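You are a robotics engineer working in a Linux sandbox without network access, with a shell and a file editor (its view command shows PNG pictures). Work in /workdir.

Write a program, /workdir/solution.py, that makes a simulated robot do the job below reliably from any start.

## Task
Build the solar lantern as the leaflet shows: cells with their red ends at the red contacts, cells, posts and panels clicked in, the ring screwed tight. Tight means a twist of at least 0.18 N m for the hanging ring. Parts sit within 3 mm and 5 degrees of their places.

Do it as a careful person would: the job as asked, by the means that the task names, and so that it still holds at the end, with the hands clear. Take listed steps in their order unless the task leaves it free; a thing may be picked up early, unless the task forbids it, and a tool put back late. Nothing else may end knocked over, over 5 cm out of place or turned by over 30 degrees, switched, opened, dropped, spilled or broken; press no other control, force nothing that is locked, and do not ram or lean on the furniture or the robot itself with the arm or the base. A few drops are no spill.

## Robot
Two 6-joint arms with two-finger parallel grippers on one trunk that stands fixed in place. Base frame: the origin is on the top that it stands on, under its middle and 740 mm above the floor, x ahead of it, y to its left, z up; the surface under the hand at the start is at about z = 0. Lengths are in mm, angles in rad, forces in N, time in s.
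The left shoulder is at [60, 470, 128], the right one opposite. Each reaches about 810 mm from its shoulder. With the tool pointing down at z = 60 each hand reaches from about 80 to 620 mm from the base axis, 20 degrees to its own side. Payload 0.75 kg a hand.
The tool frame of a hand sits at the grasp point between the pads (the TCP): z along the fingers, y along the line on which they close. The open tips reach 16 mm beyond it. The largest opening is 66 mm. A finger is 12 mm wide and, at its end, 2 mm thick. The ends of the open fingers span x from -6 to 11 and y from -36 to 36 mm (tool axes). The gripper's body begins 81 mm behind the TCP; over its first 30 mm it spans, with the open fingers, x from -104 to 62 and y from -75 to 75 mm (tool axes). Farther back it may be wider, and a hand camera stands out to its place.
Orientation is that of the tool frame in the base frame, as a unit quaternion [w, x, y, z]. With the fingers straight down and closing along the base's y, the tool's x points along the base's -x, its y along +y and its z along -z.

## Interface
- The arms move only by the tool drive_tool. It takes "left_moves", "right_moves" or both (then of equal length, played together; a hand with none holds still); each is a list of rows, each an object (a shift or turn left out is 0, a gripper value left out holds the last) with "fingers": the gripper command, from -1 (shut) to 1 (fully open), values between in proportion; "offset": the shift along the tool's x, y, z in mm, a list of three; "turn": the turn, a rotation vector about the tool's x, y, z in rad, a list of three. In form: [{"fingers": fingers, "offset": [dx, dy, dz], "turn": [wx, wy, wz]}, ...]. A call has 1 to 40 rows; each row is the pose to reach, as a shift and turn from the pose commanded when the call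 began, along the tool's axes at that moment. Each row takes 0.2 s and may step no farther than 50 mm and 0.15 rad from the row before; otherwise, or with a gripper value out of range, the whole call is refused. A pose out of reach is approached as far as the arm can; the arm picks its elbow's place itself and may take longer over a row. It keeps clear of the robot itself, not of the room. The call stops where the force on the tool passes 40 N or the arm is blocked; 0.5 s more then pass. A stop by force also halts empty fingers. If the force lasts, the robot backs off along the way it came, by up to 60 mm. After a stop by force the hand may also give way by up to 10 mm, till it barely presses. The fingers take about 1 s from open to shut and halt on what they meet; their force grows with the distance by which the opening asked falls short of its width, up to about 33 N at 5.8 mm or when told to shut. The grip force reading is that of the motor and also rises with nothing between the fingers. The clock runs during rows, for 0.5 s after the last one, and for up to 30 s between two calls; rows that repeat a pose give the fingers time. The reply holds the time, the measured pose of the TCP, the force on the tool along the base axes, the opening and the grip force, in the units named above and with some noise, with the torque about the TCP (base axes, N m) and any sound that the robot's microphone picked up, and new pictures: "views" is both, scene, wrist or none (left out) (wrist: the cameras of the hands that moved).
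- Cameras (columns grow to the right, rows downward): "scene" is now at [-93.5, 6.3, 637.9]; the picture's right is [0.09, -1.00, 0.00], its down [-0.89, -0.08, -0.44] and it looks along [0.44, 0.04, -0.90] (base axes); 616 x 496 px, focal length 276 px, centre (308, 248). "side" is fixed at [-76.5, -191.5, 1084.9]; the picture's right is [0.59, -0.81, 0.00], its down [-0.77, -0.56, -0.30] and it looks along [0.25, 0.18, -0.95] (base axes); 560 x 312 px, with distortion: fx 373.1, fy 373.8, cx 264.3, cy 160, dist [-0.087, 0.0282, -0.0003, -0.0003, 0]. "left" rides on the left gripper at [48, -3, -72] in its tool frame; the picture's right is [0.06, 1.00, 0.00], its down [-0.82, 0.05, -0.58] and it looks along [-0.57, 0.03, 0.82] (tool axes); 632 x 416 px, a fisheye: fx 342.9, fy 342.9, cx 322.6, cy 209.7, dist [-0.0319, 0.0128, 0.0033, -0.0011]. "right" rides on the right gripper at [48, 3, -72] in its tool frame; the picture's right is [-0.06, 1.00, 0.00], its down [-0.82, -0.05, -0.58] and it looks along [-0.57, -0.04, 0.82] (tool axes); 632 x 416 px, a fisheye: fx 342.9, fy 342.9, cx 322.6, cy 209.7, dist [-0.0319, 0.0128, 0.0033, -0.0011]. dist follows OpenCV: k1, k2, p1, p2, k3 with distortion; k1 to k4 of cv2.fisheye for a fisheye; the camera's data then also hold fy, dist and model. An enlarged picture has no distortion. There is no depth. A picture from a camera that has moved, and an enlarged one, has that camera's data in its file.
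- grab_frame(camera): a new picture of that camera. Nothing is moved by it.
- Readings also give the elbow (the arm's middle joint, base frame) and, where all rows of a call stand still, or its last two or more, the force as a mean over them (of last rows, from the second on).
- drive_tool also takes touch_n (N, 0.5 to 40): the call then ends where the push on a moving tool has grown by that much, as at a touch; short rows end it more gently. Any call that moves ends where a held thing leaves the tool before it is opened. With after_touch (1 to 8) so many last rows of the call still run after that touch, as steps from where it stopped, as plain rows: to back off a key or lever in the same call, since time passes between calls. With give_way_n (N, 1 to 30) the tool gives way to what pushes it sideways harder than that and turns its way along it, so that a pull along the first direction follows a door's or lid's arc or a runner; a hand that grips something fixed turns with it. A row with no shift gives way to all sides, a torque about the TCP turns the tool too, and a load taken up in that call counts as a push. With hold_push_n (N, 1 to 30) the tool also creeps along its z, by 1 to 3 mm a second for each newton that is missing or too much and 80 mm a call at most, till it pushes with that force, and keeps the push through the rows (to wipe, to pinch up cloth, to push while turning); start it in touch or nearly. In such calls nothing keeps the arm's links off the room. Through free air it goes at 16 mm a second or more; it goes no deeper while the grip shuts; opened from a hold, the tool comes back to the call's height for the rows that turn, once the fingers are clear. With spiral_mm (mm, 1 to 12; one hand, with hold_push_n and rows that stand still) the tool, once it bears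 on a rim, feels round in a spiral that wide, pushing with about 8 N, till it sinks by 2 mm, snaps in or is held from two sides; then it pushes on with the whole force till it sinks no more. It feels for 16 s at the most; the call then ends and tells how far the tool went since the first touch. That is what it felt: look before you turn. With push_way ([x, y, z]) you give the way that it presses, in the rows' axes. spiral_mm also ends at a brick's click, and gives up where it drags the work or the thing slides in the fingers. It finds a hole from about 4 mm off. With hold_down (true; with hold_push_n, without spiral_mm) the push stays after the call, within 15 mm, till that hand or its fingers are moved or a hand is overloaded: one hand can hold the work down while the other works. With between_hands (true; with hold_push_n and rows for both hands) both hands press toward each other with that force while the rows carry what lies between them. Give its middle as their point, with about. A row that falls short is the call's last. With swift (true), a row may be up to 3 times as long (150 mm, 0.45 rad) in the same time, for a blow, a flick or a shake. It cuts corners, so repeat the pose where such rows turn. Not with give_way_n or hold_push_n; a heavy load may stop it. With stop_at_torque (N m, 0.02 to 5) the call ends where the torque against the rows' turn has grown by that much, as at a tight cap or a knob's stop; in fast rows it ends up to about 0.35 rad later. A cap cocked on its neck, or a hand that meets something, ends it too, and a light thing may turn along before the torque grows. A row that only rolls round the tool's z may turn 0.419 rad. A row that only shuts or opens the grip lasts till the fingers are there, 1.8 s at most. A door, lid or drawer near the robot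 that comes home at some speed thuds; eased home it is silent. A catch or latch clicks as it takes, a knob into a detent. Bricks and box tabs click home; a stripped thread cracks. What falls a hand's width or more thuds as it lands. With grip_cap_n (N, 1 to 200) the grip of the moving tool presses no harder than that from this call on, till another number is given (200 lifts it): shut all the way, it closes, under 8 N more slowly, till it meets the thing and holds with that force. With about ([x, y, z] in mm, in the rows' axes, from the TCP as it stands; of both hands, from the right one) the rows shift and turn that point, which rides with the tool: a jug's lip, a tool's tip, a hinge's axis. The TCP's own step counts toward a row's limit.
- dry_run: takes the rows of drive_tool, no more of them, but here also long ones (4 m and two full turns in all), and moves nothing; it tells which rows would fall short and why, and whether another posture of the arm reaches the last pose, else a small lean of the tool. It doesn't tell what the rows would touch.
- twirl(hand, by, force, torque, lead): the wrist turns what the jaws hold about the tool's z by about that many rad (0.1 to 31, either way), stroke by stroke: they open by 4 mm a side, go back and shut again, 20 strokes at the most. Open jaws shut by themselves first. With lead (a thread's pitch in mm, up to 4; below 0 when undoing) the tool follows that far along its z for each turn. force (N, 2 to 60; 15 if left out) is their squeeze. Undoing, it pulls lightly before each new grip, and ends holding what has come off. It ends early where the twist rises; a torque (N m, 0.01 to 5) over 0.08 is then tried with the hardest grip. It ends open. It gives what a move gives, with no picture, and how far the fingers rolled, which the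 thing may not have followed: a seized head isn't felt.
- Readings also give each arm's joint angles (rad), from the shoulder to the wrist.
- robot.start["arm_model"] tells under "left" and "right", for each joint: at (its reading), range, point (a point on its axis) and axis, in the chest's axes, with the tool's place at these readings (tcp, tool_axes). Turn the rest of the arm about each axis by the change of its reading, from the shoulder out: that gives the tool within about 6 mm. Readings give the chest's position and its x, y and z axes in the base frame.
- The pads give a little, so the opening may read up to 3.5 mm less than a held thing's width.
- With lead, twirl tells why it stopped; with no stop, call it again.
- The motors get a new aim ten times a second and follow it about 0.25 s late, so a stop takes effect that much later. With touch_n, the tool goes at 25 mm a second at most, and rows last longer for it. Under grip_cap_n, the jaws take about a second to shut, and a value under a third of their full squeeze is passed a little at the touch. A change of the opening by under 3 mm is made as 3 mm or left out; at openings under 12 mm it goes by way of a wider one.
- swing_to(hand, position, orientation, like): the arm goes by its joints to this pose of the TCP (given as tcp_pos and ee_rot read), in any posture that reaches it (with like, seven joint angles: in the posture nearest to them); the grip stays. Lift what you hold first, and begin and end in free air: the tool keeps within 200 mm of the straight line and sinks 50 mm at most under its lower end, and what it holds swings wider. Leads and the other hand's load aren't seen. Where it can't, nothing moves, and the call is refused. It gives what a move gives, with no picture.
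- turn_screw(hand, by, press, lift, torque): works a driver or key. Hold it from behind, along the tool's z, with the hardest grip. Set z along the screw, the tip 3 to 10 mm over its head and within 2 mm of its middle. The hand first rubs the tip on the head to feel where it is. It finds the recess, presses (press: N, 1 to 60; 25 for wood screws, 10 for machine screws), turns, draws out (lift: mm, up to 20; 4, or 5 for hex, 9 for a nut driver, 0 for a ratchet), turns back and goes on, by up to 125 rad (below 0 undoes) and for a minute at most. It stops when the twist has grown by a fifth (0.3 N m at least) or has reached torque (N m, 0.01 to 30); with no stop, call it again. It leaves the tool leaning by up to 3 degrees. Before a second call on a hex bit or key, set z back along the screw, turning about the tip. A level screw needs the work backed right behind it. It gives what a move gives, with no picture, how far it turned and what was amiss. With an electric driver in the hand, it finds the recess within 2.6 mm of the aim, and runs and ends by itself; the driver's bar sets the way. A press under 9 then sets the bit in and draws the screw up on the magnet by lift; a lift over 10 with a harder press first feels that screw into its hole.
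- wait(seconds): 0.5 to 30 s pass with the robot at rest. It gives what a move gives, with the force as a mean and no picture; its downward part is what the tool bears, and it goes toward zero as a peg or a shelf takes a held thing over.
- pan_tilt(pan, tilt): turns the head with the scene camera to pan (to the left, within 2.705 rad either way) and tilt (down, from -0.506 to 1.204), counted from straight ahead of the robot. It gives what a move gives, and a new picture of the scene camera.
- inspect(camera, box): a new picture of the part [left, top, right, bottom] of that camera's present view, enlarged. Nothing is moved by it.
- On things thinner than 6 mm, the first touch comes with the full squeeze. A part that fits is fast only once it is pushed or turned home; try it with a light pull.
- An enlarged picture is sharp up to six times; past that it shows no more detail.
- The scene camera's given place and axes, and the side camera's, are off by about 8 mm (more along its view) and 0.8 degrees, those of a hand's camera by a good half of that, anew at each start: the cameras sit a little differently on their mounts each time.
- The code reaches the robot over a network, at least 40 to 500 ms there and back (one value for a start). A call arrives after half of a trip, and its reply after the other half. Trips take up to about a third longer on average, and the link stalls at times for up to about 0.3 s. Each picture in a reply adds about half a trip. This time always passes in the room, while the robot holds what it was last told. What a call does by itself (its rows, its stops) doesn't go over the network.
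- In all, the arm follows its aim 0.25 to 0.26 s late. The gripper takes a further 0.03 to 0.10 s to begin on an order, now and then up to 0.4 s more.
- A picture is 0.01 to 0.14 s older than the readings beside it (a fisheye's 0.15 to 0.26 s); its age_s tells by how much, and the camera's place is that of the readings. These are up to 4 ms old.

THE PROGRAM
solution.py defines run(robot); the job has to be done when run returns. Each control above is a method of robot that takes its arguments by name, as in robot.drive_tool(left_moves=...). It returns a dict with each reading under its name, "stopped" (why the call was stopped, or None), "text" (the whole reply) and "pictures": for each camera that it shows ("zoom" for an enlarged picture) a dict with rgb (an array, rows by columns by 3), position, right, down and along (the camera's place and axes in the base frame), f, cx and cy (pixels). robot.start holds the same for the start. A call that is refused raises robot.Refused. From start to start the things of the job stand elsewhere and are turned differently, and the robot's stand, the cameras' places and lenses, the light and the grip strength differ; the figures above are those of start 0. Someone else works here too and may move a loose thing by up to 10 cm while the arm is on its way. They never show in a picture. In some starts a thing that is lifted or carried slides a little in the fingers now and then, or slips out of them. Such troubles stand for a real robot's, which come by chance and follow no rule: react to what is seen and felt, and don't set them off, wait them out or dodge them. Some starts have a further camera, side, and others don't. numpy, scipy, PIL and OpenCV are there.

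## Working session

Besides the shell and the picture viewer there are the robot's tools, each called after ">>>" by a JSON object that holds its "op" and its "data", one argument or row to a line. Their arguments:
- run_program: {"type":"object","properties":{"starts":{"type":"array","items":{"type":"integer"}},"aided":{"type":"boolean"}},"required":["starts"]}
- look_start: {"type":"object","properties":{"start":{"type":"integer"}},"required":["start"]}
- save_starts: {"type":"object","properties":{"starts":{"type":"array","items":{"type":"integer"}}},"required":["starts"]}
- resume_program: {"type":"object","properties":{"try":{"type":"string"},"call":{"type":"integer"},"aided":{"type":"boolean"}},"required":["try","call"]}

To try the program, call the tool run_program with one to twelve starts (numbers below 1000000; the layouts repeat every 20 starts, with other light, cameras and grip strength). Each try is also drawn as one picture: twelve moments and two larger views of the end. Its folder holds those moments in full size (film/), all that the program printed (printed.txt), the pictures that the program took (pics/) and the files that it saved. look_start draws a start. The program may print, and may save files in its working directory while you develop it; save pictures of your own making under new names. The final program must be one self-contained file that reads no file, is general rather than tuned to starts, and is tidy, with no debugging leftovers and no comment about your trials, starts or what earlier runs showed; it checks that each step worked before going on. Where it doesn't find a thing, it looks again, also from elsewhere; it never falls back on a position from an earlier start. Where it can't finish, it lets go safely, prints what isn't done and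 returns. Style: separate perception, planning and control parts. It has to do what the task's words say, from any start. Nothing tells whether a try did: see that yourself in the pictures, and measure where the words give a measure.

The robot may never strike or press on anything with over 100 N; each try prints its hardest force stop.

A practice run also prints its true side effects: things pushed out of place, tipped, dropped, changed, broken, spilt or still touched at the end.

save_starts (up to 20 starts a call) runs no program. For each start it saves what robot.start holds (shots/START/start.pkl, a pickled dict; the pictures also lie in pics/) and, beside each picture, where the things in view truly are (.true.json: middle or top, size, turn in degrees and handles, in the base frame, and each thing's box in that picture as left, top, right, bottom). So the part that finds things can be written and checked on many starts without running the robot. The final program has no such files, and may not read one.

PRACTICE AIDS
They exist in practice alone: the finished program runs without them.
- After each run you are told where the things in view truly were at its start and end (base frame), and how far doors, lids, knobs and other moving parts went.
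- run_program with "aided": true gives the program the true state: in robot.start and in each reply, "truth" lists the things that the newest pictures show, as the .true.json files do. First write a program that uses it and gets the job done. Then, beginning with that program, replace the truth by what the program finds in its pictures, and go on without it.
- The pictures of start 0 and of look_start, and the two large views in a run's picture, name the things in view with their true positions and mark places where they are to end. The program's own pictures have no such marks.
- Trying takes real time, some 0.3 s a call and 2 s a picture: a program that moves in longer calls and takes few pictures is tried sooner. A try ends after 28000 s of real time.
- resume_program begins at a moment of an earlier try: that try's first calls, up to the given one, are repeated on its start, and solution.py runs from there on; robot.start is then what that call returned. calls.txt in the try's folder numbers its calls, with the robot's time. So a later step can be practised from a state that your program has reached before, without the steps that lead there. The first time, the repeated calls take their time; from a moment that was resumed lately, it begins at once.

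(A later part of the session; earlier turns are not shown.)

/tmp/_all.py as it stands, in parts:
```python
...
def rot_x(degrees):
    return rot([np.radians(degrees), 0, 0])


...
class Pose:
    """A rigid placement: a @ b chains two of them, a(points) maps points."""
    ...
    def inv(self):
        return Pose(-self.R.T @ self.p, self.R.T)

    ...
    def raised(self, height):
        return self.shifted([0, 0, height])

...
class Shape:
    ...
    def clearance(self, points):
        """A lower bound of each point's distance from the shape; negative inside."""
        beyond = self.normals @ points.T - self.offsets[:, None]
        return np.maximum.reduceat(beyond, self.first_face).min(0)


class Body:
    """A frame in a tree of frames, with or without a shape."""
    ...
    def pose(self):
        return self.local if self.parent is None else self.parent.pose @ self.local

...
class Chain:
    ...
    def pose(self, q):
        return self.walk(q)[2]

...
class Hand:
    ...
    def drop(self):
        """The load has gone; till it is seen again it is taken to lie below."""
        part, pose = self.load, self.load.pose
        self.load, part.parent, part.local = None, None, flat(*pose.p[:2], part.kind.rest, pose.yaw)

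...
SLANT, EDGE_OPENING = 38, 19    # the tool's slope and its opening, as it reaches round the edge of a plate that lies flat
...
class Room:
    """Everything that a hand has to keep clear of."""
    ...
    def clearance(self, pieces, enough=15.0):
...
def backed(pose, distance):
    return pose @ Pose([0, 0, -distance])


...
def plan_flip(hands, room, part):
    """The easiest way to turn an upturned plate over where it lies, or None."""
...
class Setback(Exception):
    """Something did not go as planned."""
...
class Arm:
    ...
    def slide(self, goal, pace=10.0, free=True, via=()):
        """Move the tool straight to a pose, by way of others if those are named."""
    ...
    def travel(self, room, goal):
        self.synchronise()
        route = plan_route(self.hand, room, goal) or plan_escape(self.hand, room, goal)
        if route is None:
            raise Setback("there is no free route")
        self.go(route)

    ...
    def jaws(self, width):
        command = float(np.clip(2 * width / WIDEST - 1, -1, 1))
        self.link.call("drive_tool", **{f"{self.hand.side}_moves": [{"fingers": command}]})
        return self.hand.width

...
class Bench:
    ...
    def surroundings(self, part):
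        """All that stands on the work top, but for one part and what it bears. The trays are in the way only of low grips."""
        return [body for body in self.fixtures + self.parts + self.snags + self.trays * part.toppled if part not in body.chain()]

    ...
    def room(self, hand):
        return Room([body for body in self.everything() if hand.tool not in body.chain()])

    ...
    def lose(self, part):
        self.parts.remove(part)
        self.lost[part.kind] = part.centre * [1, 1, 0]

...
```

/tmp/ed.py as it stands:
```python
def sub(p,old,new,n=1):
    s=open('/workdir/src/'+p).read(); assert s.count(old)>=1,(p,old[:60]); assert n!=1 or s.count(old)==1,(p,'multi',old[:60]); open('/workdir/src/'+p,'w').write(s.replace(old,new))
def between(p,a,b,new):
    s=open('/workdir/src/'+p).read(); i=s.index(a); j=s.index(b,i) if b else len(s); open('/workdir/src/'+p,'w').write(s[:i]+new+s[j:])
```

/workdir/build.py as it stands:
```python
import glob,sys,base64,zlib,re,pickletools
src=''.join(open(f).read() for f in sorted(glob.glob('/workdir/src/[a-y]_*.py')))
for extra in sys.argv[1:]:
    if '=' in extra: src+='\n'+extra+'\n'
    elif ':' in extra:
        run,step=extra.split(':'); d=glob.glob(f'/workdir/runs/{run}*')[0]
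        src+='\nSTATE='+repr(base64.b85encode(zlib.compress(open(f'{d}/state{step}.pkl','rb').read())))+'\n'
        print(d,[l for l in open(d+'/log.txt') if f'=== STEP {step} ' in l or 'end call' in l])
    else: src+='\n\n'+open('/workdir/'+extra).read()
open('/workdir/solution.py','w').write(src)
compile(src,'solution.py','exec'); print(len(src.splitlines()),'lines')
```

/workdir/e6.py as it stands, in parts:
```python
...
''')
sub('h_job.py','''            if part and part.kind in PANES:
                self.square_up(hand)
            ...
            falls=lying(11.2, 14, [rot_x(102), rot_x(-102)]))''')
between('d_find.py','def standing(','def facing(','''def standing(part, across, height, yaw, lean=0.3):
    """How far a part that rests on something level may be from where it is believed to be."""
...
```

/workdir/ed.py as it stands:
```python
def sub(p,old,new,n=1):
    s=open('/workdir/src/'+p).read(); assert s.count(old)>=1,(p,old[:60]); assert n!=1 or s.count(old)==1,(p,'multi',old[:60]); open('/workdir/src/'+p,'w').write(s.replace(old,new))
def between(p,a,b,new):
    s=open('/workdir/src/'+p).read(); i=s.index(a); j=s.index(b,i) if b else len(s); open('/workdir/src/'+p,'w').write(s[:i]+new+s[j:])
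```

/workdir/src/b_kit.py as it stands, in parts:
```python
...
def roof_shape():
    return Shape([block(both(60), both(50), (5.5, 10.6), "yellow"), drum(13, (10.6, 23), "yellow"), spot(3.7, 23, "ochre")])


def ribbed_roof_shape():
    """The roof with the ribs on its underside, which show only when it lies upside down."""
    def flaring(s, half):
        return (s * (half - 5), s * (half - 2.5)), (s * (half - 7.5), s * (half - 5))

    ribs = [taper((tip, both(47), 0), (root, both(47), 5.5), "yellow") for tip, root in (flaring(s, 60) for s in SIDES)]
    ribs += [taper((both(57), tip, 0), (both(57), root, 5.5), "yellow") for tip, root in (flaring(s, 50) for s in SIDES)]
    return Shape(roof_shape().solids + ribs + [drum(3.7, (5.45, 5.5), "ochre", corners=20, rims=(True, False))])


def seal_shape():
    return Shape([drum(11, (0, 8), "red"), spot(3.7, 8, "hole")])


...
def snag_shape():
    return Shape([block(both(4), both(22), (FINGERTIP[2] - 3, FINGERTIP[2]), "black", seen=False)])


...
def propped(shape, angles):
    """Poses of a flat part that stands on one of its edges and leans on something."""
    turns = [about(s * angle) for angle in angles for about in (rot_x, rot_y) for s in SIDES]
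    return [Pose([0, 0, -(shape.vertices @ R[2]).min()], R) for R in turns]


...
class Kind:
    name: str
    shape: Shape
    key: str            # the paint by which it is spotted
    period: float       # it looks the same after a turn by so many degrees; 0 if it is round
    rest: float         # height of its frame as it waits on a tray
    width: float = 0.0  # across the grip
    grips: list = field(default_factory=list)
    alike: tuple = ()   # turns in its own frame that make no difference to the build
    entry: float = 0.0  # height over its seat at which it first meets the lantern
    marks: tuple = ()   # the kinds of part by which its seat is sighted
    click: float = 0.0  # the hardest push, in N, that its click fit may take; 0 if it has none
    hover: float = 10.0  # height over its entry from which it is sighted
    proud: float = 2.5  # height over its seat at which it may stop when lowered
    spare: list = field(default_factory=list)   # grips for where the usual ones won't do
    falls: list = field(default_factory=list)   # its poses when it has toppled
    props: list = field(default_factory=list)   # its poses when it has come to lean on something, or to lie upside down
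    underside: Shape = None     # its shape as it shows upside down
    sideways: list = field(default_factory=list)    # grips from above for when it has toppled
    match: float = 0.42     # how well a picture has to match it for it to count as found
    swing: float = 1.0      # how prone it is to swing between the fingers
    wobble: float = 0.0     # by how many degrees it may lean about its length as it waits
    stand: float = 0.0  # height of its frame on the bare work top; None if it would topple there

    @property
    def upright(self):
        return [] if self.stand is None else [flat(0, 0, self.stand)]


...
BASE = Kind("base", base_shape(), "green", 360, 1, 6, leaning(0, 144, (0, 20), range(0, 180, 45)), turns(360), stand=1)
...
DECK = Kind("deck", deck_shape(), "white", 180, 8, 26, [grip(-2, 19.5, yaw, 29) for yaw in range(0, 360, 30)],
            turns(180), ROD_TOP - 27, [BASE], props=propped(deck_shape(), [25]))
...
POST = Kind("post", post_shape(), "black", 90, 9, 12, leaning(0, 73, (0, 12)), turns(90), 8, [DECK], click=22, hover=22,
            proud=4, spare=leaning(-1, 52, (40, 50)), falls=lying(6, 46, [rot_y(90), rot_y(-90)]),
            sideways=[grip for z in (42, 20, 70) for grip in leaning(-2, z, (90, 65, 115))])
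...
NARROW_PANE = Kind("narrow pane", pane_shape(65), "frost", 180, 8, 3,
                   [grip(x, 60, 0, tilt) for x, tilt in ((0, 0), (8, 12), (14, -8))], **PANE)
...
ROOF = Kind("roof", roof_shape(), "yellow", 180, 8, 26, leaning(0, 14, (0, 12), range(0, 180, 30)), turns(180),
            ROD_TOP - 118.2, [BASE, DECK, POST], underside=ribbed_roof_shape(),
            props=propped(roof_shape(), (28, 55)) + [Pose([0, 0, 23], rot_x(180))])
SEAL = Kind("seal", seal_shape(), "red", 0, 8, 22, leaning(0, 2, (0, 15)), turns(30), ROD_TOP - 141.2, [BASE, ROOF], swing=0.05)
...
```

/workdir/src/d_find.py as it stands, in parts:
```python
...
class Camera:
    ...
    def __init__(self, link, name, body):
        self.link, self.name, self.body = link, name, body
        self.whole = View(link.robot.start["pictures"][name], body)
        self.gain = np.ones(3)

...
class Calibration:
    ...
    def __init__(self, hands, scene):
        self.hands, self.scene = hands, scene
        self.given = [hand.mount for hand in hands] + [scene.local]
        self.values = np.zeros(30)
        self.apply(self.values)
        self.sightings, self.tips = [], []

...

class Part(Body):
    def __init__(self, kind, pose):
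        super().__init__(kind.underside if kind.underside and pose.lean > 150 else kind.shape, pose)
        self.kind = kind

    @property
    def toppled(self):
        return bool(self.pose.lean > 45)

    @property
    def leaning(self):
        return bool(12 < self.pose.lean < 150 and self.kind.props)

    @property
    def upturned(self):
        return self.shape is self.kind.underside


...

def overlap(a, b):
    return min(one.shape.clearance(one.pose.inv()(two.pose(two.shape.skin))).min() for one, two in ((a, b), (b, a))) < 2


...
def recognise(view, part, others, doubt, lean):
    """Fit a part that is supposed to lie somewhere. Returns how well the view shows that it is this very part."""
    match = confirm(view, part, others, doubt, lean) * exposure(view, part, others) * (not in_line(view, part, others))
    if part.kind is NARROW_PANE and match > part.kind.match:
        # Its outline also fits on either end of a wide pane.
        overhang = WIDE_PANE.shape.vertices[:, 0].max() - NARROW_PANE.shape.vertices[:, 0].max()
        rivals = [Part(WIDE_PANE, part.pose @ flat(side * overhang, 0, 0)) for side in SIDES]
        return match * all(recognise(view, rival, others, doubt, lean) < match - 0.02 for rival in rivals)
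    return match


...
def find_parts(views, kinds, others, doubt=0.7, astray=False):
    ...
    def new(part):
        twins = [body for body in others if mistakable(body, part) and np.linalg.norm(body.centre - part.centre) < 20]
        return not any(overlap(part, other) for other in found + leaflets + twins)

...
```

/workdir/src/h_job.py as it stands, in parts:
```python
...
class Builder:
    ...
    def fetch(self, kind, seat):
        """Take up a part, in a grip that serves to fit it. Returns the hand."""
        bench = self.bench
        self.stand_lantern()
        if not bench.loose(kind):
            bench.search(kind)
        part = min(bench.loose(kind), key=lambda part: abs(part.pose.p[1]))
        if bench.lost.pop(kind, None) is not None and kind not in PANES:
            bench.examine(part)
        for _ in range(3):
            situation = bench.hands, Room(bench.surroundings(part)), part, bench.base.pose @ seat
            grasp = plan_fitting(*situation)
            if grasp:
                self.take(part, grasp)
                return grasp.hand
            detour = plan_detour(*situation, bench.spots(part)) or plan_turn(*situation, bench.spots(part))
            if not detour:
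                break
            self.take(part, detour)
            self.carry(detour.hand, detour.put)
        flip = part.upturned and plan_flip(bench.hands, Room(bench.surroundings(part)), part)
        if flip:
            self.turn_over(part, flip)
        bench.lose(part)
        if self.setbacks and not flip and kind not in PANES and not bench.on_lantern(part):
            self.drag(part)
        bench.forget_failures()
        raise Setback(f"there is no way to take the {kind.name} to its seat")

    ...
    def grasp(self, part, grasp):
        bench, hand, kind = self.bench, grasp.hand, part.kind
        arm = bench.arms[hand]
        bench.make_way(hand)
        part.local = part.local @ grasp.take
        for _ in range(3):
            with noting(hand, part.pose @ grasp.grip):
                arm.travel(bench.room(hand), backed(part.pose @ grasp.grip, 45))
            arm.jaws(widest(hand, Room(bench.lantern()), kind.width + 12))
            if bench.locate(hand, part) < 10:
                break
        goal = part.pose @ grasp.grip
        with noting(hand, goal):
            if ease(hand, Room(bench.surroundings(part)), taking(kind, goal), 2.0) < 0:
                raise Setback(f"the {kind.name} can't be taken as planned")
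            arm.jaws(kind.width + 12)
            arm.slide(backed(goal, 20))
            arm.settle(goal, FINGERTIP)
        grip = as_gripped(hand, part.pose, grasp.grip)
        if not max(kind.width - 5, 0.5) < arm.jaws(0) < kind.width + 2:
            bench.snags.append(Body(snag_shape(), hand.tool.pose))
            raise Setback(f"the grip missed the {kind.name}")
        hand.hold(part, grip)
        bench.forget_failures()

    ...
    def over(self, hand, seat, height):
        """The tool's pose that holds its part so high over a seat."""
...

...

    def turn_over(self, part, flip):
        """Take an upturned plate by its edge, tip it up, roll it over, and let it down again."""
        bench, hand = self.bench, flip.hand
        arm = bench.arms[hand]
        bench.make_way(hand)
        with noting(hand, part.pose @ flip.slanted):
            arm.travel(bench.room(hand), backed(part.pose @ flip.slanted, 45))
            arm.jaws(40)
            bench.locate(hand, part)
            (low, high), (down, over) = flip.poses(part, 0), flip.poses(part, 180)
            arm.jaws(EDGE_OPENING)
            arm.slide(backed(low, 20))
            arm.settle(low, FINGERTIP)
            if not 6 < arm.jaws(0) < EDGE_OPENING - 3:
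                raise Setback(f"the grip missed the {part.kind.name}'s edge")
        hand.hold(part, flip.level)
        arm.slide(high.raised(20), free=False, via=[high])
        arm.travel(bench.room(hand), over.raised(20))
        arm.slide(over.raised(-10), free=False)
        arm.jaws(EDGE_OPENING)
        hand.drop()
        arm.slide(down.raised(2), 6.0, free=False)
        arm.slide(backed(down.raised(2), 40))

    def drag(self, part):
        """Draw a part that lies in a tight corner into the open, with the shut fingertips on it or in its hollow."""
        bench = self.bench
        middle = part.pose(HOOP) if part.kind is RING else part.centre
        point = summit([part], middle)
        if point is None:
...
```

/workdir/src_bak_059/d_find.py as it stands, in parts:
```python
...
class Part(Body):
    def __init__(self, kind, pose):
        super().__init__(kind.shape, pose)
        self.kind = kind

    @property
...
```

```bash
cd /workdir && cat > /tmp/p.py <<'E'
from ed import *
import re
s=open('src/b_kit.py').read()
a=s.index('def ribbed_roof_shape'); b=s.index('def seal_shape')
s=s[:a]+s[b:]
s=s.replace("   # its poses when it has come to lean on something, or to lie upside down\n    underside: Shape = None     # its shape as it shows upside down\n","   # its poses when it has come to lean on something\n")
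s=s.replace("""[BASE, DECK, POST], underside=ribbed_roof_shape(),
            props=propped(roof_shape(), (28, 55)) + [Pose([0, 0, 23], rot_x(180))])""","""[BASE, DECK, POST], props=propped(roof_shape(), (28, 55)))""")
open('src/b_kit.py','w').write(s)
sub('d_find.py','''        super().__init__(kind.underside if kind.underside and pose.lean > 150 else kind.shape, pose)
        self.kind = kind
''','''        super().__init__(kind.shape, pose)
        self.kind, self.upturned = kind, False
''')
sub('d_find.py','''        return bool(12 < self.pose.lean < 150 and self.kind.props)

    @property
    def upturned(self):
        return self.shape is self.kind.underside
''','''        return bool(self.pose.lean > 12 and self.kind.props and not self.upturned)

    def invert(self):
        """Take a plate to lie upside down, with its outline where it was seen."""
        plate = Pose(self.shape.solids[0].vertices.mean(0))
        self.local, self.upturned = self.local @ plate @ Pose(R=rot_x(180)) @ plate.inv(), True
''')
sub('d_find.py','''def overlap(a, b):
    return min(one.shape.clearance(one.pose.inv()(two.pose(two.shape.skin))).min() for one, two in ((a, b), (b, a))) < 2
''','''def touching(a, b, within=2):
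    return min(one.shape.clearance(one.pose.inv()(two.pose(two.shape.skin))).min() for one, two in ((a, b), (b, a))) < within
''')
sub('d_find.py','any(overlap(part, other)','any(touching(part, other)')
sub('d_find.py','''    if part.kind is NARROW_PANE and match > part.kind.match:
''','''    if part.leaning and not any(touching(part, body, 8) for body in others):
        return 0.7 * match      # with nothing to lean on, it is more likely a flat one, seen in false perspective
    if part.kind is NARROW_PANE and match > part.kind.match:
''')
sub('h_job.py','''        for _ in range(3):
            situation = bench.hands''','''        if part.upturned:
            self.turn_over(part)
        for _ in range(3):
            situation = bench.hands''')
sub('h_job.py','''        flip = part.upturned and plan_flip(bench.hands, Room(bench.surroundings(part)), part)
        if flip:
            self.turn_over(part, flip)
        bench.lose(part)
        if self.setbacks and not flip and kind''','''        bench.lose(part)
        if self.setbacks and kind''')
sub('h_job.py','''            bench.snags.append(Body(snag_shape(), hand.tool.pose))
''','''            if kind is ROOF and hand.width < 5 and part.pose.lean < 12:
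                part.invert()       # there is no hub on top
            else:
                bench.snags.append(Body(snag_shape(), hand.tool.pose))
''')
sub('h_job.py','''    def turn_over(self, part, flip):
        """Take an upturned plate by its edge, tip it up, roll it over, and let it down again."""
        bench, hand = self.bench, flip.hand
        arm = bench.arms[hand]
''','''    def turn_over(self, part):
        """If there is room, take an upturned plate by its edge, tip it up, roll it over, and let it down again."""
        bench = self.bench
        flip = plan_flip(bench.hands, Room(bench.surroundings(part)), part)
        if not flip:
            return
        hand, arm = flip.hand, bench.arms[flip.hand]
''')
sub('h_job.py','''        arm.slide(high.raised(20), free=False, via=[high])
        arm.travel(bench.room(hand), over.raised(20))
        arm.slide(over.raised(-10), free=False)
        arm.jaws(EDGE_OPENING)
        hand.drop()
        arm.slide(down.raised(2), 6.0, free=False)
        arm.slide(backed(down.raised(2), 40))
''','''        try:
            arm.slide(high.raised(20), free=False, via=[high])
            arm.travel(bench.room(hand), over.raised(20))
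            arm.slide(over.raised(-10), free=False)
        finally:
            if hand.load:
                arm.jaws(EDGE_OPENING)
                hand.drop()
            bench.lose(part)
        arm.slide(down.raised(2), 6.0, free=False)
        arm.slide(backed(down.raised(2), 40))
        raise Setback(f"the {part.kind.name} had to be turned over")
''')
E
PYTHONPATH=. python3 /tmp/p.py && grep -n "overlap\|underside" src/*.py z_dev.py x_*.py dev.py; grep -n "'examine'\|\"examine\"\|examine" z_dev.py; sed -n 1,200p z_dev.py | cut -c1-220
```

```text
113:for n in ('examine','locate','check_grip','show_pane','in_scene','check_pane','find_lantern','survey','search'): trace(Bench,n)
import pickle,io,os,time,base64,zlib,traceback,types
from PIL import Image
np.set_printoptions(precision=2,suppress=True,linewidth=220)
class DEV: quiet=0; calls=0; n=0; depth=0; link=None; truth=None; snaps=True; t0=time.time(); keep=False
def LOG(*a):
    t=DEV.link.reply.get('clock',0) if DEV.link else 0
    with open('log.txt','a') as f: print(f'[{DEV.calls} {t:.0f}s]'+' '*DEV.depth,*a,file=f)
def tw(t): return ' '.join(f'{x:.1f}' for x in t[:3])+' |'+' '.join(f'{x:.1f}' for x in np.degrees(t[3:6]))
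def ps(p): return f'({p.p[0]:.1f},{p.p[1]:.1f},{p.p[2]:.1f} y{p.yaw:.1f} l{p.lean:.1f})'
def nm(b):
    if hasattr(b,'kind'): return b.kind.name
    for h in (DEV.link.hands if DEV.link else []):
        if b is h.tool: return h.side+'.tool'
        if b is h.camera: return h.side+'.cam'
        if b is h.pinch: return 'pinch'
        if b in h.fingers: return 'finger'
    return 'scene' if b.shape is None else 'body'
def SNAP(view,bodies,others,label=''):
    DEV.n+=1
    if not DEV.snaps: return DEV.n
    os.makedirs('o',exist_ok=True)
    im=np.clip(view.rgb,0,255).astype(np.uint8).copy()
    for b in bodies:
        o=Outline(view,b,others,5)
        if not len(o): continue
        o.search(3); w=o.match(1.4)[1]
        for p,x in zip(o.pixels,w): cv2.circle(im,(int(p[0]*16),int(p[1]*16)),14,(0,0,255) if x>.5 else (255,0,255),-1,cv2.LINE_AA,4)
    cv2.putText(im,f'{DEV.n} c{DEV.calls} {label}',(4,18),0,.6,(255,128,0),2)
    Image.fromarray(im).save(f'o/{DEV.n:04d}.jpg',quality=88); return DEV.n
def report(fit,sights,what):
    ns=[SNAP(v,bs,fit.others,what) for v,bs in sights[-2:]]
    bodies=list(dict.fromkeys(b for _,bs in sights for b in bs))
    sup=', '.join(f'{nm(b)} {fit.support([b])[0]:.2f}/{fit.support([b])[1]:.0f}' for b in bodies)
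    LOG(what,ns,sup,';','; '.join(f'{nm(n)} {tw(d)}' for n,d in zip(fit.nodes,fit.drift().reshape(-1,6))))
def hush(fn,after=None):
    def w(*a,**k):
        DEV.quiet+=1
        try: r=fn(*a,**k)
        finally: DEV.quiet-=1
        if after and not DEV.quiet: after(r,*a,**k)
        return r
    return w
Fit.refine=hush(Fit.refine,lambda r,s,sights,*a,**k:report(s,sights,'refine'))
Fit.acquire=hush(Fit.acquire,lambda r,s,v,bs,*a,**k:report(s,[(v,bs)],'acquire'))
find_parts=hush(find_parts,lambda r,vs,kinds,others,*a,**k:LOG('found',len(r),'of',len(kinds),[SNAP(v,r,others+r,'find') for v in vs],'; '.join(nm(p)+ps(p.pose) for p in r)))
_call=Link.call
def call(self,name,**k):
    DEV.link=self; r=_call(self,name,**k); DEV.calls+=1
    if r.get('truth'): DEV.truth=r['truth']
    extra=[l for l in r['text'].split('\n') if l and not l.startswith(('left_','right_','chest','head','clock','taken')) and 'joints allow' not in l and 'cy of its own' not in l]
    if r.get('stopped') or extra: LOG('CALL',name,r.get('stopped'),extra)
    return r
Link.call=call
def fmt(x):
    if isinstance(x,Pose): return ps(x)
    if isinstance(x,Body): return nm(x)
    if isinstance(x,Hand): return x.side
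    if isinstance(x,Kind): return x.name
    if isinstance(x,(float,np.floating)): return f'{x:.2f}'
    if isinstance(x,(list,tuple)): return '['+','.join(fmt(y) for y in x[:6])+']'
    if isinstance(x,(np.ndarray,int,str,bool,np.bool_)) or x is None: return str(x)
    return type(x).__name__
def trace(cls,name,after=None):
    fn=getattr(cls,name)
    def w(self,*a,**k):
        head=' '.join([name,*[fmt(x) for x in a if not isinstance(x,np.ndarray)]])
        if cls is not Arm: LOG('>',head)
        DEV.depth+=1
        try: r=fn(self,*a,**k)
        except Setback as e: LOG('!',name,e); raise
        finally: DEV.depth-=1
        x=after(self,r,*a,**k) if after else None
        if r is not None or x: LOG('<',head if cls is Arm else name,'' if r is None else fmt(r),x or '')
        return r
    setattr(cls,name,w)
def _persist(o):
    if isinstance(o,type) and globals().get(o.__name__) is o and o.__module__==Pose.__module__: return ('g',o.__name__)
    if isinstance(o,Kind): return ('g',next(n for n,v in globals().items() if v is o))
    if isinstance(o,Shape):
        for n,v in globals().items():
            if isinstance(v,Kind) and v.shape is o: return ('s',n)
    if DEV.link and o is DEV.link.robot: return ('r',)
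def SAVE(name,obj):
    with open(name,'wb') as f:
        p=pickle.Pickler(f); p.persistent_id=_persist; p.dump(obj)
def LOAD(data,robot=None):
    u=pickle.Unpickler(io.BytesIO(data)); u.persistent_load=lambda i: robot if i[0]=='r' else globals()[i[1]] if i[0]=='g' else globals()[i[1]].shape
    return u.load()
def _slim(self):
    rgb=np.clip(self.rgb if getattr(self,'keep',0) else self.rgb[:8,:8],0,255).astype(np.uint8); f=io.BytesIO(); Image.fromarray(rgb).save(f,'JPEG',quality=97,subsampling=0)
    return dict(vars(self),gradients={},halved=None,smooth=None,rgb=f.getvalue())
def _fat(self,d):
    vars(self).update(d); self.rgb=np.array(Image.open(io.BytesIO(self.rgb)) if isinstance(self.rgb,bytes) else self.rgb).astype(np.float32); self.smooth=cv2.GaussianBlur(self.rgb,(0,0),0.7)
View.__getstate__=_slim; View.__setstate__=_fat
Link.__getstate__=lambda s: dict(vars(s),reply={k:v for k,v in s.reply.items() if k!='pictures'})
def TRUTH(parts):
    T=DEV.truth or []; T=T['things'] if isinstance(T,dict) else T; out=[]
    for p in parts:
        c=[x for x in T if p.kind.name.split()[-1].lower() in x['name'].lower()]
        if c:
            x=min(c,key=lambda x:np.linalg.norm(p.centre-x['centre'])); out.append(f"{nm(p)} {p.centre-x['centre']} y{wrap(p.pose.yaw-x['yaw'],p.kind.period or 1):.1f}")
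    LOG('truth:','; '.join(out))
def _st(s):
    h=s.hand; r=s.link.reply; x=f"F{np.array(r[h.side+'_force'])} w{h.width:.1f}"
    return x+(f' load{ps(DEV.bench.base.pose.inv()@h.load.pose)}' if h.load and DEV.bench.base and DEV.bench.base is not h.load and abs(h.load.pose.p[1])<140 else '')
def _miss(s,goal): return 'miss '+str(s.hand.tool.pose.p-goal.p)+str(np.degrees(rotvec(s.hand.tool.pose.R@goal.R.T)))+' '+_st(s)
trace(Arm,'travel',lambda s,r,room,goal:_miss(s,goal))
trace(Arm,'slide',lambda s,r,goal,*a,**k:_miss(s,goal))
trace(Arm,'dip',lambda s,r,goal,point,h:f'miss {s.hand.tool.pose(point)-goal(point)} droop{s.droop[3:5]*1e3} '+_st(s))
for n in('press','relax','roll'): trace(Arm,n,lambda s,r,*a,**k:_st(s))
for n in list(vars(Builder)):
    if not n.startswith('_') and n not in ('build','rise','tight','clicks_due','draw_out','stand_lantern','over','height'): trace(Builder,n)
for n in ('examine','locate','check_grip','show_pane','in_scene','check_pane','find_lantern','survey','search'): trace(Bench,n)
_solve=Calibration.solve
def solve(s):
    r=_solve(s); DEV.cal=r; return r
Calibration.solve=solve
confirm=hush(confirm,lambda r,v,p,*a,**k:LOG('confirm',nm(p),f'{r:.2f}'))
_track=Bench.track; _merit=Fit.merit
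def merit(s,view):
    DEV.sups.append((s,s.support(view=view),s.drift()[:6])); return _merit(s,view)
DEV.sups=[]; Fit.merit=merit
def KEEP(name,bench,views,*a):
    os.makedirs('k',exist_ok=True)
    for v in views: v.keep=True
    SAVE(f'k/{DEV.calls:04d}_{name}.pkl',(bench,*a))
    for v in views: v.keep=False
def track(s,views,bodies,frame,*a,**k):
    KEEP('track_'+nm(bodies[0]).split()[-1],s,views,views,bodies,frame,*a)
    before=frame.local; DEV.sups=[]; DEV.quiet+=1
    try: r=_track(s,views,bodies,frame,*a,**k)
    finally: DEV.quiet-=1
    hs={}
    for f,c,d in DEV.sups: hs.setdefault(f,[]).append(f'{c[0]:.2f}/{c[1]:.0f}')
    LOG('track',nm(bodies[0]),[SNAP(v,bodies,s.everything(),'track') for v in views],' | '.join(' '.join(h) for h in hs.values()),'WIDE' if r!=DEV.sups[0][1][0] else '','=>',tw(before.twist_to(frame.local)))
    return r
Bench.track=track
_fl=Bench.fit_lantern
def fit_lantern(s,sights,play,free):
    if free or any(h.load and h.load.kind in PANES for h in s.hands): KEEP('sight',s,[v for v,_ in sights],sights,play,free)
    return _fl(s,sights,play,free)
Bench.fit_lantern=fit_lantern

_find=find_parts  # KEEP_find
def find_parts(views,kinds,others,*a,**k):
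    if k.get('astray') and kinds: KEEP('find',DEV.bench,views,views,kinds,others)
    return _find(views,kinds,others,*a,**k)

_me=match_ends
def match_ends(view,pane,frame):
    KEEP('ends',DEV.bench,[view],view,pane,frame); b=frame.local; _me(view,pane,frame); LOG('ends',tw(b.twist_to(frame.local)))
```

```bash
cd /workdir && cat > /tmp/p.py <<'E'
from ed import *
sub('d_find.py','''class Part(Body):
    def __init__(self, kind, pose):
        super().__init__(kind.shape, pose)
        self.kind, self.upturned = kind, False
''','''class Part(Body):
    upturned = False

    def __init__(self, kind, pose):
        super().__init__(kind.shape, pose)
        self.kind = kind
''')
E
PYTHONPATH=. python3 /tmp/p.py && python3 build.py z_dev.py x_job.py x_near.py STOP=14 "NEAR=(96,100)" PATIENCE=7 057_start145:13
```

```text
/workdir/runs/057_start145 ['[629 1012s] === STEP 13 call 629 real 1223 setbacks 0\n', '[1021 1665s] end call 1021 real 1932\n']
3029 lines
```

>>> {"op": "resume_program", "data": {
  "try": "057_start145",
  "call": 629,
  "aided": true
}}

```text
start 145: the program ran to its end; ended at 1249 s after 120 calls; force stops 0; side effects: none; picture: runs/066_start145/film.png
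truly, at the start (base frame, mm): lantern base middle [196.0, 21.0, 80.0], turned -101.0 degrees; lantern deck middle [105.0, -210.0, 22.0], turned -90.0 degrees; led column middle [255.0, -330.0, 36.0], turned -90.0 degrees; mirror cone middle [195.0, -330.0, 15.0], turned -90.0 degrees; wide frosted pane middle [220.0, 337.0, 50.0], turned -91.0 degrees; narrow frosted pane middle [218.0, 227.0, 50.0], turned -91.0 degrees; wide frosted pane middle [280.0, 336.0, 50.0], turned -91.0 degrees; narrow frosted pane middle [278.0, 226.0, 50.0], turned -91.0 degrees; lantern roof middle [230.0, -210.0, 20.0], turned -90.0 degrees; red seal middle [130.0, -330.0, 12.0], turned -90.0 degrees; lantern cell middle [58.0, 341.0, 20.0], turned -91.0 degrees; lantern cell middle [56.0, 231.0, 20.0], turned -91.0 degrees; corner post middle [139.0, 359.0, 55.0], turned -91.0 degrees; corner post middle [138.0, 309.0, 55.0], turned -91.0 degrees; corner post middle [137.0, 259.0, 55.0], turned -91.0 degrees; corner post middle [136.0, 209.0, 55.0], turned -91.0 degrees
truly, at the end (base frame, mm): lantern base middle [196.0, 22.0, 80.0], turned -101.0 degrees; lantern deck middle [197.0, 21.0, 38.0], turned -101.0 degrees; led column middle [197.0, 22.0, 80.0], turned 79.0 degrees; mirror cone middle [197.0, 21.0, 115.0], turned 141.0 degrees; wide frosted pane middle [162.0, 28.0, 82.0], turned -101.0 degrees; narrow frosted pane middle [206.0, 66.0, 82.0], turned -11.0 degrees; wide frosted pane middle [233.0, 15.0, 82.0], turned -101.0 degrees; narrow frosted pane middle [188.0, -24.0, 82.0], turned -11.0 degrees; lantern roof middle [197.0, 22.0, 131.0], turned -101.0 degrees; red seal middle [130.0, -330.0, 12.0], turned -90.0 degrees; corner post middle [171.0, 73.0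, 78.0], turned -101.0 degrees; corner post middle [241.0, 60.0, 78.0], turned -101.0 degrees; corner post middle [153.0, -17.0, 78.0], turned -12.0 degrees; corner post middle [224.0, -31.0, 78.0], turned -11.0 degrees; hanging ring middle [75.0, -330.0, 34.0], turned -90.0 degrees; solar panel middle [22.0, -192.0, 19.0], turned -90.0 degrees
Step 14: the roof slipped out of the fingers.
Step 14: the grip missed the roof.
Step 14: the roof had to be turned over.
done 14 unheard 0
```

```bash
cd /workdir && grep -v "confirm" runs/066_start145/log.txt | cut -c1-210 | sed -n 10,130p
```

```text
[635 1024s]     < locate 0.81 
[637 1028s]     < slide (230.3,-217.2,59.4 y-90.9 l168.1)  miss [1.18 0.68 0.53][ 0.12 -0.27  0.18] F[2.  1.1 4.4] w38.0
[638 1030s]     < slide (230.3,-213.1,39.8 y-90.9 l168.1)  miss [ 0.64 -0.46  0.53][ 0.17 -0.2   0.18] F[1.2 0.6 2.8] w38.0
[640 1033s]    < slide (230.5,-213.2,65.0 y-90.9 l167.8)  miss [-0.71 -0.83 -1.99][-0.33  0.27  0.14] F[ 0.  -0.5 -6.4] w24.1
[640 1033s]    > check_grip right
[643 1034s]     track roof [3, 4] 0.78/130 0.83/317 | 0.76/136 0.55/207 | 0.77/130 0.83/318 | 0.77/128 0.83/318  => 0.4 0.1 -0.3 |0.1 0.1 -0.0
[643 1034s]  < fetch right 
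[643 1034s]  > insert right (0.0,0.0,118.2 y0.0 l0.0)
[644 1040s]    DROP roof 97 (233.0,-72.4,166.2 y-96.6 l0.9)
[646 1043s]    ! travel the roof slipped out of the fingers
[646 1043s]   ! insert the roof slipped out of the fingers
[646 1043s]  ! install the roof slipped out of the fingers
[646 1043s] === STEP 13r1 call 646
[646 1043s] > recover
[646 1043s]  > withdraw left
[646 1043s]  > withdraw right
[647 1048s]  < travel Room (340.0,-423.0,240.0 y-170.5 l180.0)  miss [ 0.02 -0.11  1.12][-0.19 -0.42  0.14] F[6.5 2.8 3.2] w0.0
[647 1048s]  > find_lantern
[648 1048s]   track deck [5] 0.78/838 | 0.78/834 | 0.78/836  => -0.0 -0.7 0.1 |0.1 -0.0 0.0
[648 1048s]  > survey roof (0.0,0.0,118.2 y0.0 l0.0)
[653 1048s]   found 1 of 1 [6, 7, 8, 9] roof(167.2,-186.0,10.3 y55.2 l1.4)
[654 1048s]  LANDED [([164.0, -183.0, 20.0], 56.0, 180, [8.0, 31.0])] seen ['(167.2,-186.0,10.3 y55.2 l1.4)']
[654 1048s] === STEP 13 call 654 real 63 setbacks 1
[654 1048s] > install roof (0.0,0.0,118.2 y0.0 l0.0)
[654 1048s]  > fetch roof (0.0,0.0,118.2 y0.0 l0.0)
[654 1048s]   > examine roof
[656 1083s]    > locate right roof 10
[659 1084s]     track roof [10, 11] 0.84/389 0.89/318 | 0.86/394 0.89/319 | 0.85/389 0.89/319 | 0.84/375 0.69/244  => 1.3 2.7 4.9 |1.3 -0.1 -0.0
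[659 1084s]    < locate 5.74 
[659 1084s]   > take roof Grasp
[659 1084s]    > grasp roof Grasp
[660 1089s]     < travel Room (159.4,-192.1,90.3 y-124.8 l167.9)  miss [-0.58  0.16  0.21][0.04 0.04 0.07] F[ 0.2 -0.1  3.7] w65.7
[661 1090s]     > locate right roof
[664 1091s]      track roof [12, 13] 0.82/470 0.93/252 | 0.80/459 0.67/179 | 0.82/468 0.93/252 | 0.82/470 0.93/252  => 0.6 0.1 0.5 |-0.1 -0.2 -0.1
[664 1091s]     < locate 0.81 
[666 1096s]     < slide (162.2,-188.3,66.4 y-124.8 l168.1)  miss [0.08 0.28 0.85][ 0.26  0.17 -0.22] F[-0.6  1.9  3.6] w37.7
[667 1097s]     < slide (164.6,-184.9,46.8 y-124.8 l168.1)  miss [ 0.67  0.66 -0.38][-0.04 -0.2  -0.19] F[-0.6  1.7  2.8] w37.7
[668 1099s]     ! grasp the grip missed the roof
[668 1099s]    ! take the grip missed the roof
[668 1099s]   ! fetch the grip missed the roof
[668 1099s]  ! install the grip missed the roof
[668 1099s] === STEP 13r2 call 668
[668 1099s] > recover
[668 1099s]  > withdraw left
[668 1099s]  > withdraw right
[670 1102s]   < slide (161.7,-189.9,75.2 y-125.0 l168.2)  miss [-0.06 -0.08 -0.86][ 0.15  0.   -0.01] F[ 1.1 -1.1 -5.5] w6.0
[671 1107s]  < travel Room (340.0,-423.0,240.0 y-170.5 l180.0)  miss [-0.19 -0.8   1.13][-0.01 -0.17 -0.09] F[-0.2  0.8 -3.3] w6.0
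[671 1107s]  > find_lantern
[672 1107s]   track deck [14] 0.81/906 | 0.81/907 | 0.81/907  => 0.2 -0.1 0.2 |0.1 -0.1 -0.1
[672 1107s]  > survey roof (0.0,0.0,118.2 y0.0 l0.0)
[675 1107s]   found 0 of 0 [15, 16, 17] 
[675 1107s] === STEP 13 call 675 real 83 setbacks 2
[675 1107s] > install roof (0.0,0.0,118.2 y0.0 l0.0)
[675 1107s]  > fetch roof (0.0,0.0,118.2 y0.0 l0.0)
[675 1107s]   > turn_over roof
[676 1118s]    < travel Room (236.9,-236.0,58.7 y55.2 l128.1)  miss [-0.78 -0.5   1.01][ 0.01  0.3  -0.  ] F[ 1.5 -0.5  3.2] w6.0
[677 1119s]    > locate right roof
[680 1120s]     track roof [18, 19] 0.96/393 1.00/303  => -0.4 -4.5 -4.3 |-1.6 -0.1 -0.0
[680 1120s]    < locate 6.24 
[682 1124s]    < slide (224.8,-227.2,45.7 y55.2 l126.5)  miss [-0.04 -0.44  0.94][-0.32 -0.01 -0.06] F[2.5 0.3 3.3] w19.0
[683 1126s]    < slide (211.6,-218.0,33.8 y55.2 l126.5)  miss [-0.42 -0.28 -0.23][-0.22  0.03 -0.09] F[ 2.9 -0.4  2.7] w19.0
[685 1130s]    < slide (194.2,-205.9,105.4 y55.2 l126.5)  miss [-1.71 -1.66 -0.19][-0.44  0.75  0.37] F[-0.7 -0.9 -4.9] w10.8
[687 1139s]    < travel Room (194.2,-205.9,105.4 y-124.8 l126.5)  miss [-1.22  1.04  3.49][0.76 0.53 0.19] F[ 2.5 -1.1  6.7] w10.8
[688 1142s]    < slide (194.2,-205.9,75.4 y-124.8 l126.5)  miss [ 1.1  -0.26  0.87][ 0.14  0.26 -0.17] F[ 2.6 -0.4  5.9] w9.8
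[690 1146s]    < slide (211.6,-218.0,35.8 y-124.8 l126.5) 6.00  miss [-1.29 -1.12 -0.5 ][0.08 0.32 0.24] F[-6.3 -3.   1.2] w19.8
[691 1149s]    < slide (238.0,-236.4,59.6 y-124.8 l126.5)  miss [-1.71 -0.7   0.96][0.1  0.82 0.54] F[-1.5  0.4 -4.9] w19.8
[691 1149s]    ! turn_over the roof had to be turned over
[691 1149s]   ! fetch the roof had to be turned over
[691 1149s]  ! install the roof had to be turned over
[691 1149s] === STEP 13r3 call 691
[691 1149s] > recover
[691 1149s]  > withdraw left
[691 1149s]  > withdraw right
[692 1153s]  < travel Room (340.0,-423.0,240.0 y-170.5 l180.0)  miss [ 0.22 -0.2   0.53][ 0.01 -0.14  0.12] F[ 0.1  1.5 -3.6] w19.8
[692 1153s]  > find_lantern
[693 1153s]   track deck [20] 0.80/898 | 0.80/894 | 0.80/898  => 0.1 -0.0 0.1 |0.0 -0.0 0.0
[693 1153s]  > survey roof (0.0,0.0,118.2 y0.0 l0.0)
[698 1153s]   found 1 of 1 [21, 22, 23, 24] roof(151.8,-178.8,9.1 y56.0 l0.2)
[698 1153s] === STEP 13 call 698 real 141 setbacks 3
[698 1153s] > install roof (0.0,0.0,118.2 y0.0 l0.0)
[698 1153s]  > fetch roof (0.0,0.0,118.2 y0.0 l0.0)
[698 1153s]   > examine roof
[700 1191s]    > locate right roof 10
[703 1192s]     track roof [25, 26] 0.92/408 0.94/334 | 0.93/408 0.94/334 | 0.93/408 0.94/335 | 0.92/407 0.94/334  => 0.6 -0.3 -1.0 |-0.1 0.2 0.0
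[703 1192s]    < locate 1.25 
[703 1192s]   > take roof Grasp
[703 1192s]    > grasp roof Grasp
[704 1197s]     < travel Room (146.7,-187.2,83.2 y-124.0 l168.3)  miss [-0.03  1.15 -1.08][ 0.    0.22 -0.17] F[1.7 0.3 3.5] w66.0
[705 1197s]     > locate right roof
[708 1199s]      track roof [27, 28] 0.93/527 0.94/249 | 0.92/526 0.94/249 | 0.93/530 0.95/248 | 0.92/525 0.94/249  => -0.6 0.1 0.7 |0.1 0.0 -0.1
[708 1199s]     < locate 0.94 
[710 1203s]     < slide (149.9,-182.6,59.5 y-124.1 l168.2)  miss [-0.02  0.26  0.24][ 0.02 -0.2   0.05] F[-0.3  0.7  3.6] w38.0
[711 1205s]     < slide (152.2,-179.2,39.9 y-124.1 l168.2)  miss [ 0.2  -0.2  -0.61][-0.04 -0.14  0.01] F[-0.9  0.2  3.1] w38.0
[713 1208s]    < slide (152.3,-179.3,64.4 y-124.2 l168.1)  miss [ 0.01 -1.28 -2.27][-0.06  0.02 -0.17] F[-0.3 -0.3 -7. ] w24.1
[713 1208s]    > check_grip right
[716 1209s]     track roof [29, 30] 0.70/117 0.98/232 | 0.69/113 0.95/229 | 0.77/132 0.99/260 | 0.78/133 0.98/259 WIDE => 1.0 0.1 -0.3 |0.0 -0.1 -0.2
[716 1209s]  < fetch right 
[716 1209s]  > insert right (0.0,0.0,118.2 y0.0 l0.0)
[717 1216s]   < travel Room (200.1,19.4,202.1 y-102.0 l168.1)  miss [ 0.59 -0.63 -0.06][-0.16 -0.27 -0.24] F[ -3.9 -10.9  -4.7] w24.1 load(0.7,1.0,169.9 y-0.2 l0.3)
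[717 1216s]   > enter right (-0.0,-0.0,118.2 y0.0 l0.0)
[717 1216s]    > size_up right (-0.0,-0.0,118.2 y0.0 l0.0)
[717 1216s]     > check_grip right
[720 1217s]      track roof [31, 32] 0.78/134 0.82/308 | 0.79/136 0.82/308 | 0.77/131 0.82/308 | 0.78/134 0.82/308  => 0.1 0.0 0.0 |0.0 -0.0 0.1
[723 1220s]     refine [33, 34] deck 0.79/145, base 0.69/267, post 0.73/119, post 0.87/112, post 0.00/0, post 0.00/0, roof 0.74/318 ; base -0.5 -0.2 0.6 |0.2 -0.1 -0.0; scene -0.6 0.2 0.6 |-0.0 -0.0 -0.0; pinch
[724 1222s]    < slide (199.5,17.9,203.6 y-101.8 l166.7)  miss [-0.81  0.07 -1.35][-0.01  0.01  0.15] F[ 5.  13.   3.6] w24.1 load(1.0,-0.7,169.6 y0.1 l1.2)
[725 1223s]    < slide (199.5,17.9,203.6 y-101.8 l166.7)  miss [ 0.97 -0.06  1.33][ 0.23  0.05 -0.08] F[-1.9 -6.3 -5.8] w24.1 load(0.6,1.0,172.3 y-0.1 l1.5)
[726 1225s]    < slide (199.5,17.9,203.6 y-101.8 l166.7)  miss [ 0.77  0.24 -0.76][ 0.05  0.12 -0.06] F[0.9 0.6 1.9] w24.1 load(0.5,0.7,170.2 y-0.1 l1.3)
[727 1226s]    < dip (200.0,19.4,192.6 y-101.9 l167.9) 7  miss [-0.09 -0.28  6.55] droop[-2.88 -3.12] F[-2.2 -3.2  0.2] w24.1 load(0.3,0.1,166.5 y-0.1 l0.8)
[730 1227s]    refine [35, 36] deck 0.80/148, base 0.67/261, post 0.71/115, post 0.85/110, post 0.00/0, post 0.00/0, roof 0.83/237 ; base -0.1 0.0 0.6 |0.2 -0.1 -0.0; scene -0.7 0.2 0.7 |-0.0 -0.0 0.0
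[731 1229s]    < dip (199.9,19.5,192.7 y-101.9 l167.9) 3.50  miss [-0.82  0.56  3.92] droop[-0.15 -4.63] F[ 0.6 -0.7  1.7] w24.1 load(-0.3,-0.7,163.9 y0.2 l0.8)
[732 1230s]    < dip (199.9,19.5,192.7 y-101.9 l167.9) -4.50  miss [ 0.14  1.02 -3.85] droop[-0.15 -4.63] F[1.3 2.4 2.6] w24.1 load(-1.0,0.1,156.2 y0.0 l0.2)
[733 1231s]    < dip (199.9,19.5,192.7 y-101.9 l167.9) -7  miss [-0.1   0.78 -7.13] droop[-0.15 -4.63] F[-0.6 -2.9  1. ] w24.1 load(-0.7,-0.1,152.9 y-0.0 l0.6)
[733 1231s]   < enter True 
[733 1231s]   > lower right (-0.0,-0.0,118.2 y0.0 l0.0)
[734 1233s]    < slide (199.9,19.5,180.7 y-101.9 l167.9)  miss [0.56 0.63 0.16][-0.1  -0.01 -0.09] F[ 4.8 12.5  2.3] w24.1 load(-0.6,0.6,148.2 y-0.1 l0.1)
[735 1234s]    < slide (199.9,19.5,160.9 y-101.9 l167.9)  miss [0.24 0.41 2.03][ 0.18 -0.15  0.18] F[2.7 6.6 3.2] w24.1 load(-0.6,0.3,130.2 y0.2 l0.2)
[735 1234s]    > check_grip right
[738 1236s]     track roof [37, 38] 0.74/122 0.89/321 | 0.67/104 0.90/324 | 0.73/121 0.89/320 | 0.76/125 0.89/320  => 0.6 -0.1 -0.8 |0.1 -0.3 -0.0
[741 1238s]    refine [39, 40] deck 0.60/108, base 0.72/329, post 0.69/68, post 0.89/59, post 0.00/0, post 0.00/0, roof 0.91/272 ; base 0.2 0.2 0.6 |-0.0 -0.0 0.1; scene -0.2 0.0 -0.2 |0.0 -0.0 0.0
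[742 1241s]    < slide (200.6,19.8,147.2 y-101.9 l168.1)  miss [-0.05  0.57  2.78][ 0.32 -0.15  0.13] F[ 0.8  6.1 11.2] w24.1 load(-0.7,-0.1,118.0 y0.1 l0.4)
[743 1242s]    < relax  F[ 0.1 -0.5 -0.8] w24.1 load(-0.1,0.1,118.3 y0.1 l0.2)
```

View /workdir/runs/066_start145/film.png

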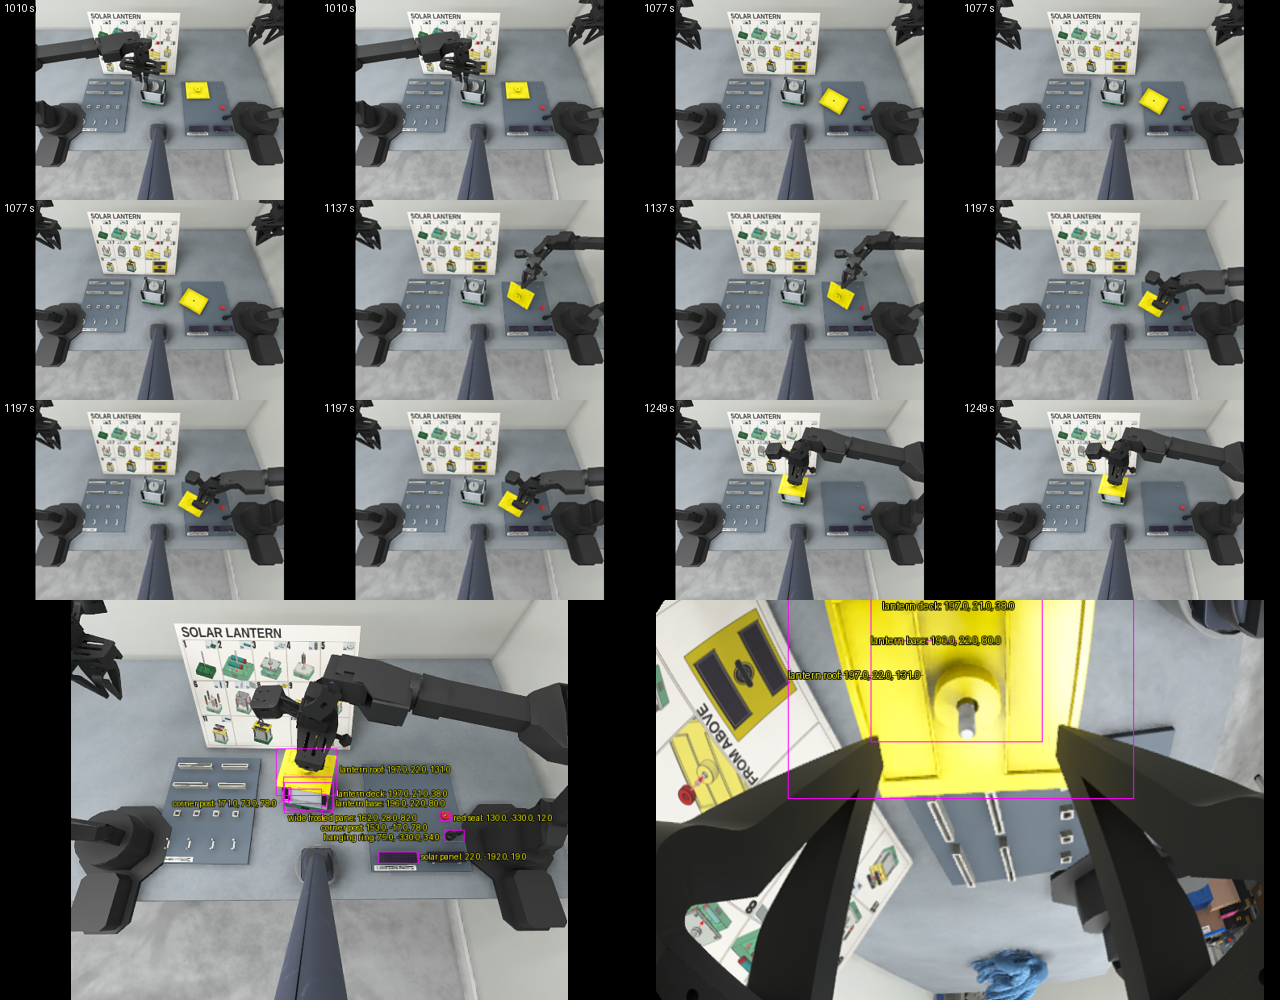

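```bash
cd /workdir && python3 build.py z_dev.py x_job.py x_near.py STOP=14 "NEAR=(72,112)" 057_start145:13
```

```text
/workdir/runs/057_start145 ['[629 1012s] === STEP 13 call 629 real 1223 setbacks 0\n', '[1021 1665s] end call 1021 real 1932\n']
3027 lines
```

>>> {"op": "resume_program", "data": {
  "try": "057_start145",
  "call": 629,
  "aided": true
}}

```text
start 145: the program ran to its end; ended at 1229 s after 119 calls; force stops 1, the hardest at 44 N; side effects: none; picture: runs/067_start145/film.png
truly, at the start (base frame, mm): lantern base middle [196.0, 21.0, 80.0], turned -101.0 degrees; lantern deck middle [105.0, -210.0, 22.0], turned -90.0 degrees; led column middle [255.0, -330.0, 36.0], turned -90.0 degrees; mirror cone middle [195.0, -330.0, 15.0], turned -90.0 degrees; wide frosted pane middle [220.0, 337.0, 50.0], turned -91.0 degrees; narrow frosted pane middle [218.0, 227.0, 50.0], turned -91.0 degrees; wide frosted pane middle [280.0, 336.0, 50.0], turned -91.0 degrees; narrow frosted pane middle [278.0, 226.0, 50.0], turned -91.0 degrees; lantern roof middle [230.0, -210.0, 20.0], turned -90.0 degrees; red seal middle [130.0, -330.0, 12.0], turned -90.0 degrees; lantern cell middle [58.0, 341.0, 20.0], turned -91.0 degrees; lantern cell middle [56.0, 231.0, 20.0], turned -91.0 degrees; corner post middle [139.0, 359.0, 55.0], turned -91.0 degrees; corner post middle [138.0, 309.0, 55.0], turned -91.0 degrees; corner post middle [137.0, 259.0, 55.0], turned -91.0 degrees; corner post middle [136.0, 209.0, 55.0], turned -91.0 degrees
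truly, at the end (base frame, mm): lantern base middle [196.0, 22.0, 80.0], turned -101.0 degrees; lantern deck middle [197.0, 21.0, 38.0], turned -101.0 degrees; led column middle [197.0, 22.0, 80.0], turned 79.0 degrees; mirror cone middle [197.0, 21.0, 115.0], turned 141.0 degrees; wide frosted pane middle [162.0, 28.0, 82.0], turned -101.0 degrees; narrow frosted pane middle [206.0, 66.0, 82.0], turned -11.0 degrees; wide frosted pane middle [233.0, 15.0, 82.0], turned -101.0 degrees; narrow frosted pane middle [188.0, -24.0, 82.0], turned -11.0 degrees; lantern roof middle [197.0, 22.0, 131.0], turned -101.0 degrees; red seal middle [130.0, -330.0, 12.0], turned -90.0 degrees; corner post middle [171.0, 73.0, 78.0], turned -101.0 degrees; corner post middle [241.0, 60.0, 78.0], turned -101.0 degrees; corner post middle [153.0, -17.0, 78.0], turned -12.0 degrees; corner post middle [224.0, -31.0, 78.0], turned -11.0 degrees; hanging ring middle [75.0, -330.0, 34.0], turned -90.0 degrees; solar panel middle [22.0, -192.0, 19.0], turned -90.0 degrees
Step 14: the roof slipped out of the fingers.
Step 14: the grip missed the roof.
Step 14: the arm was stopped in row 5 (right hand): the force on the tool passed its limit at 44 N (the readings are from after the stop); the commanded pose is now the measured one.
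done 14 unheard 0
```

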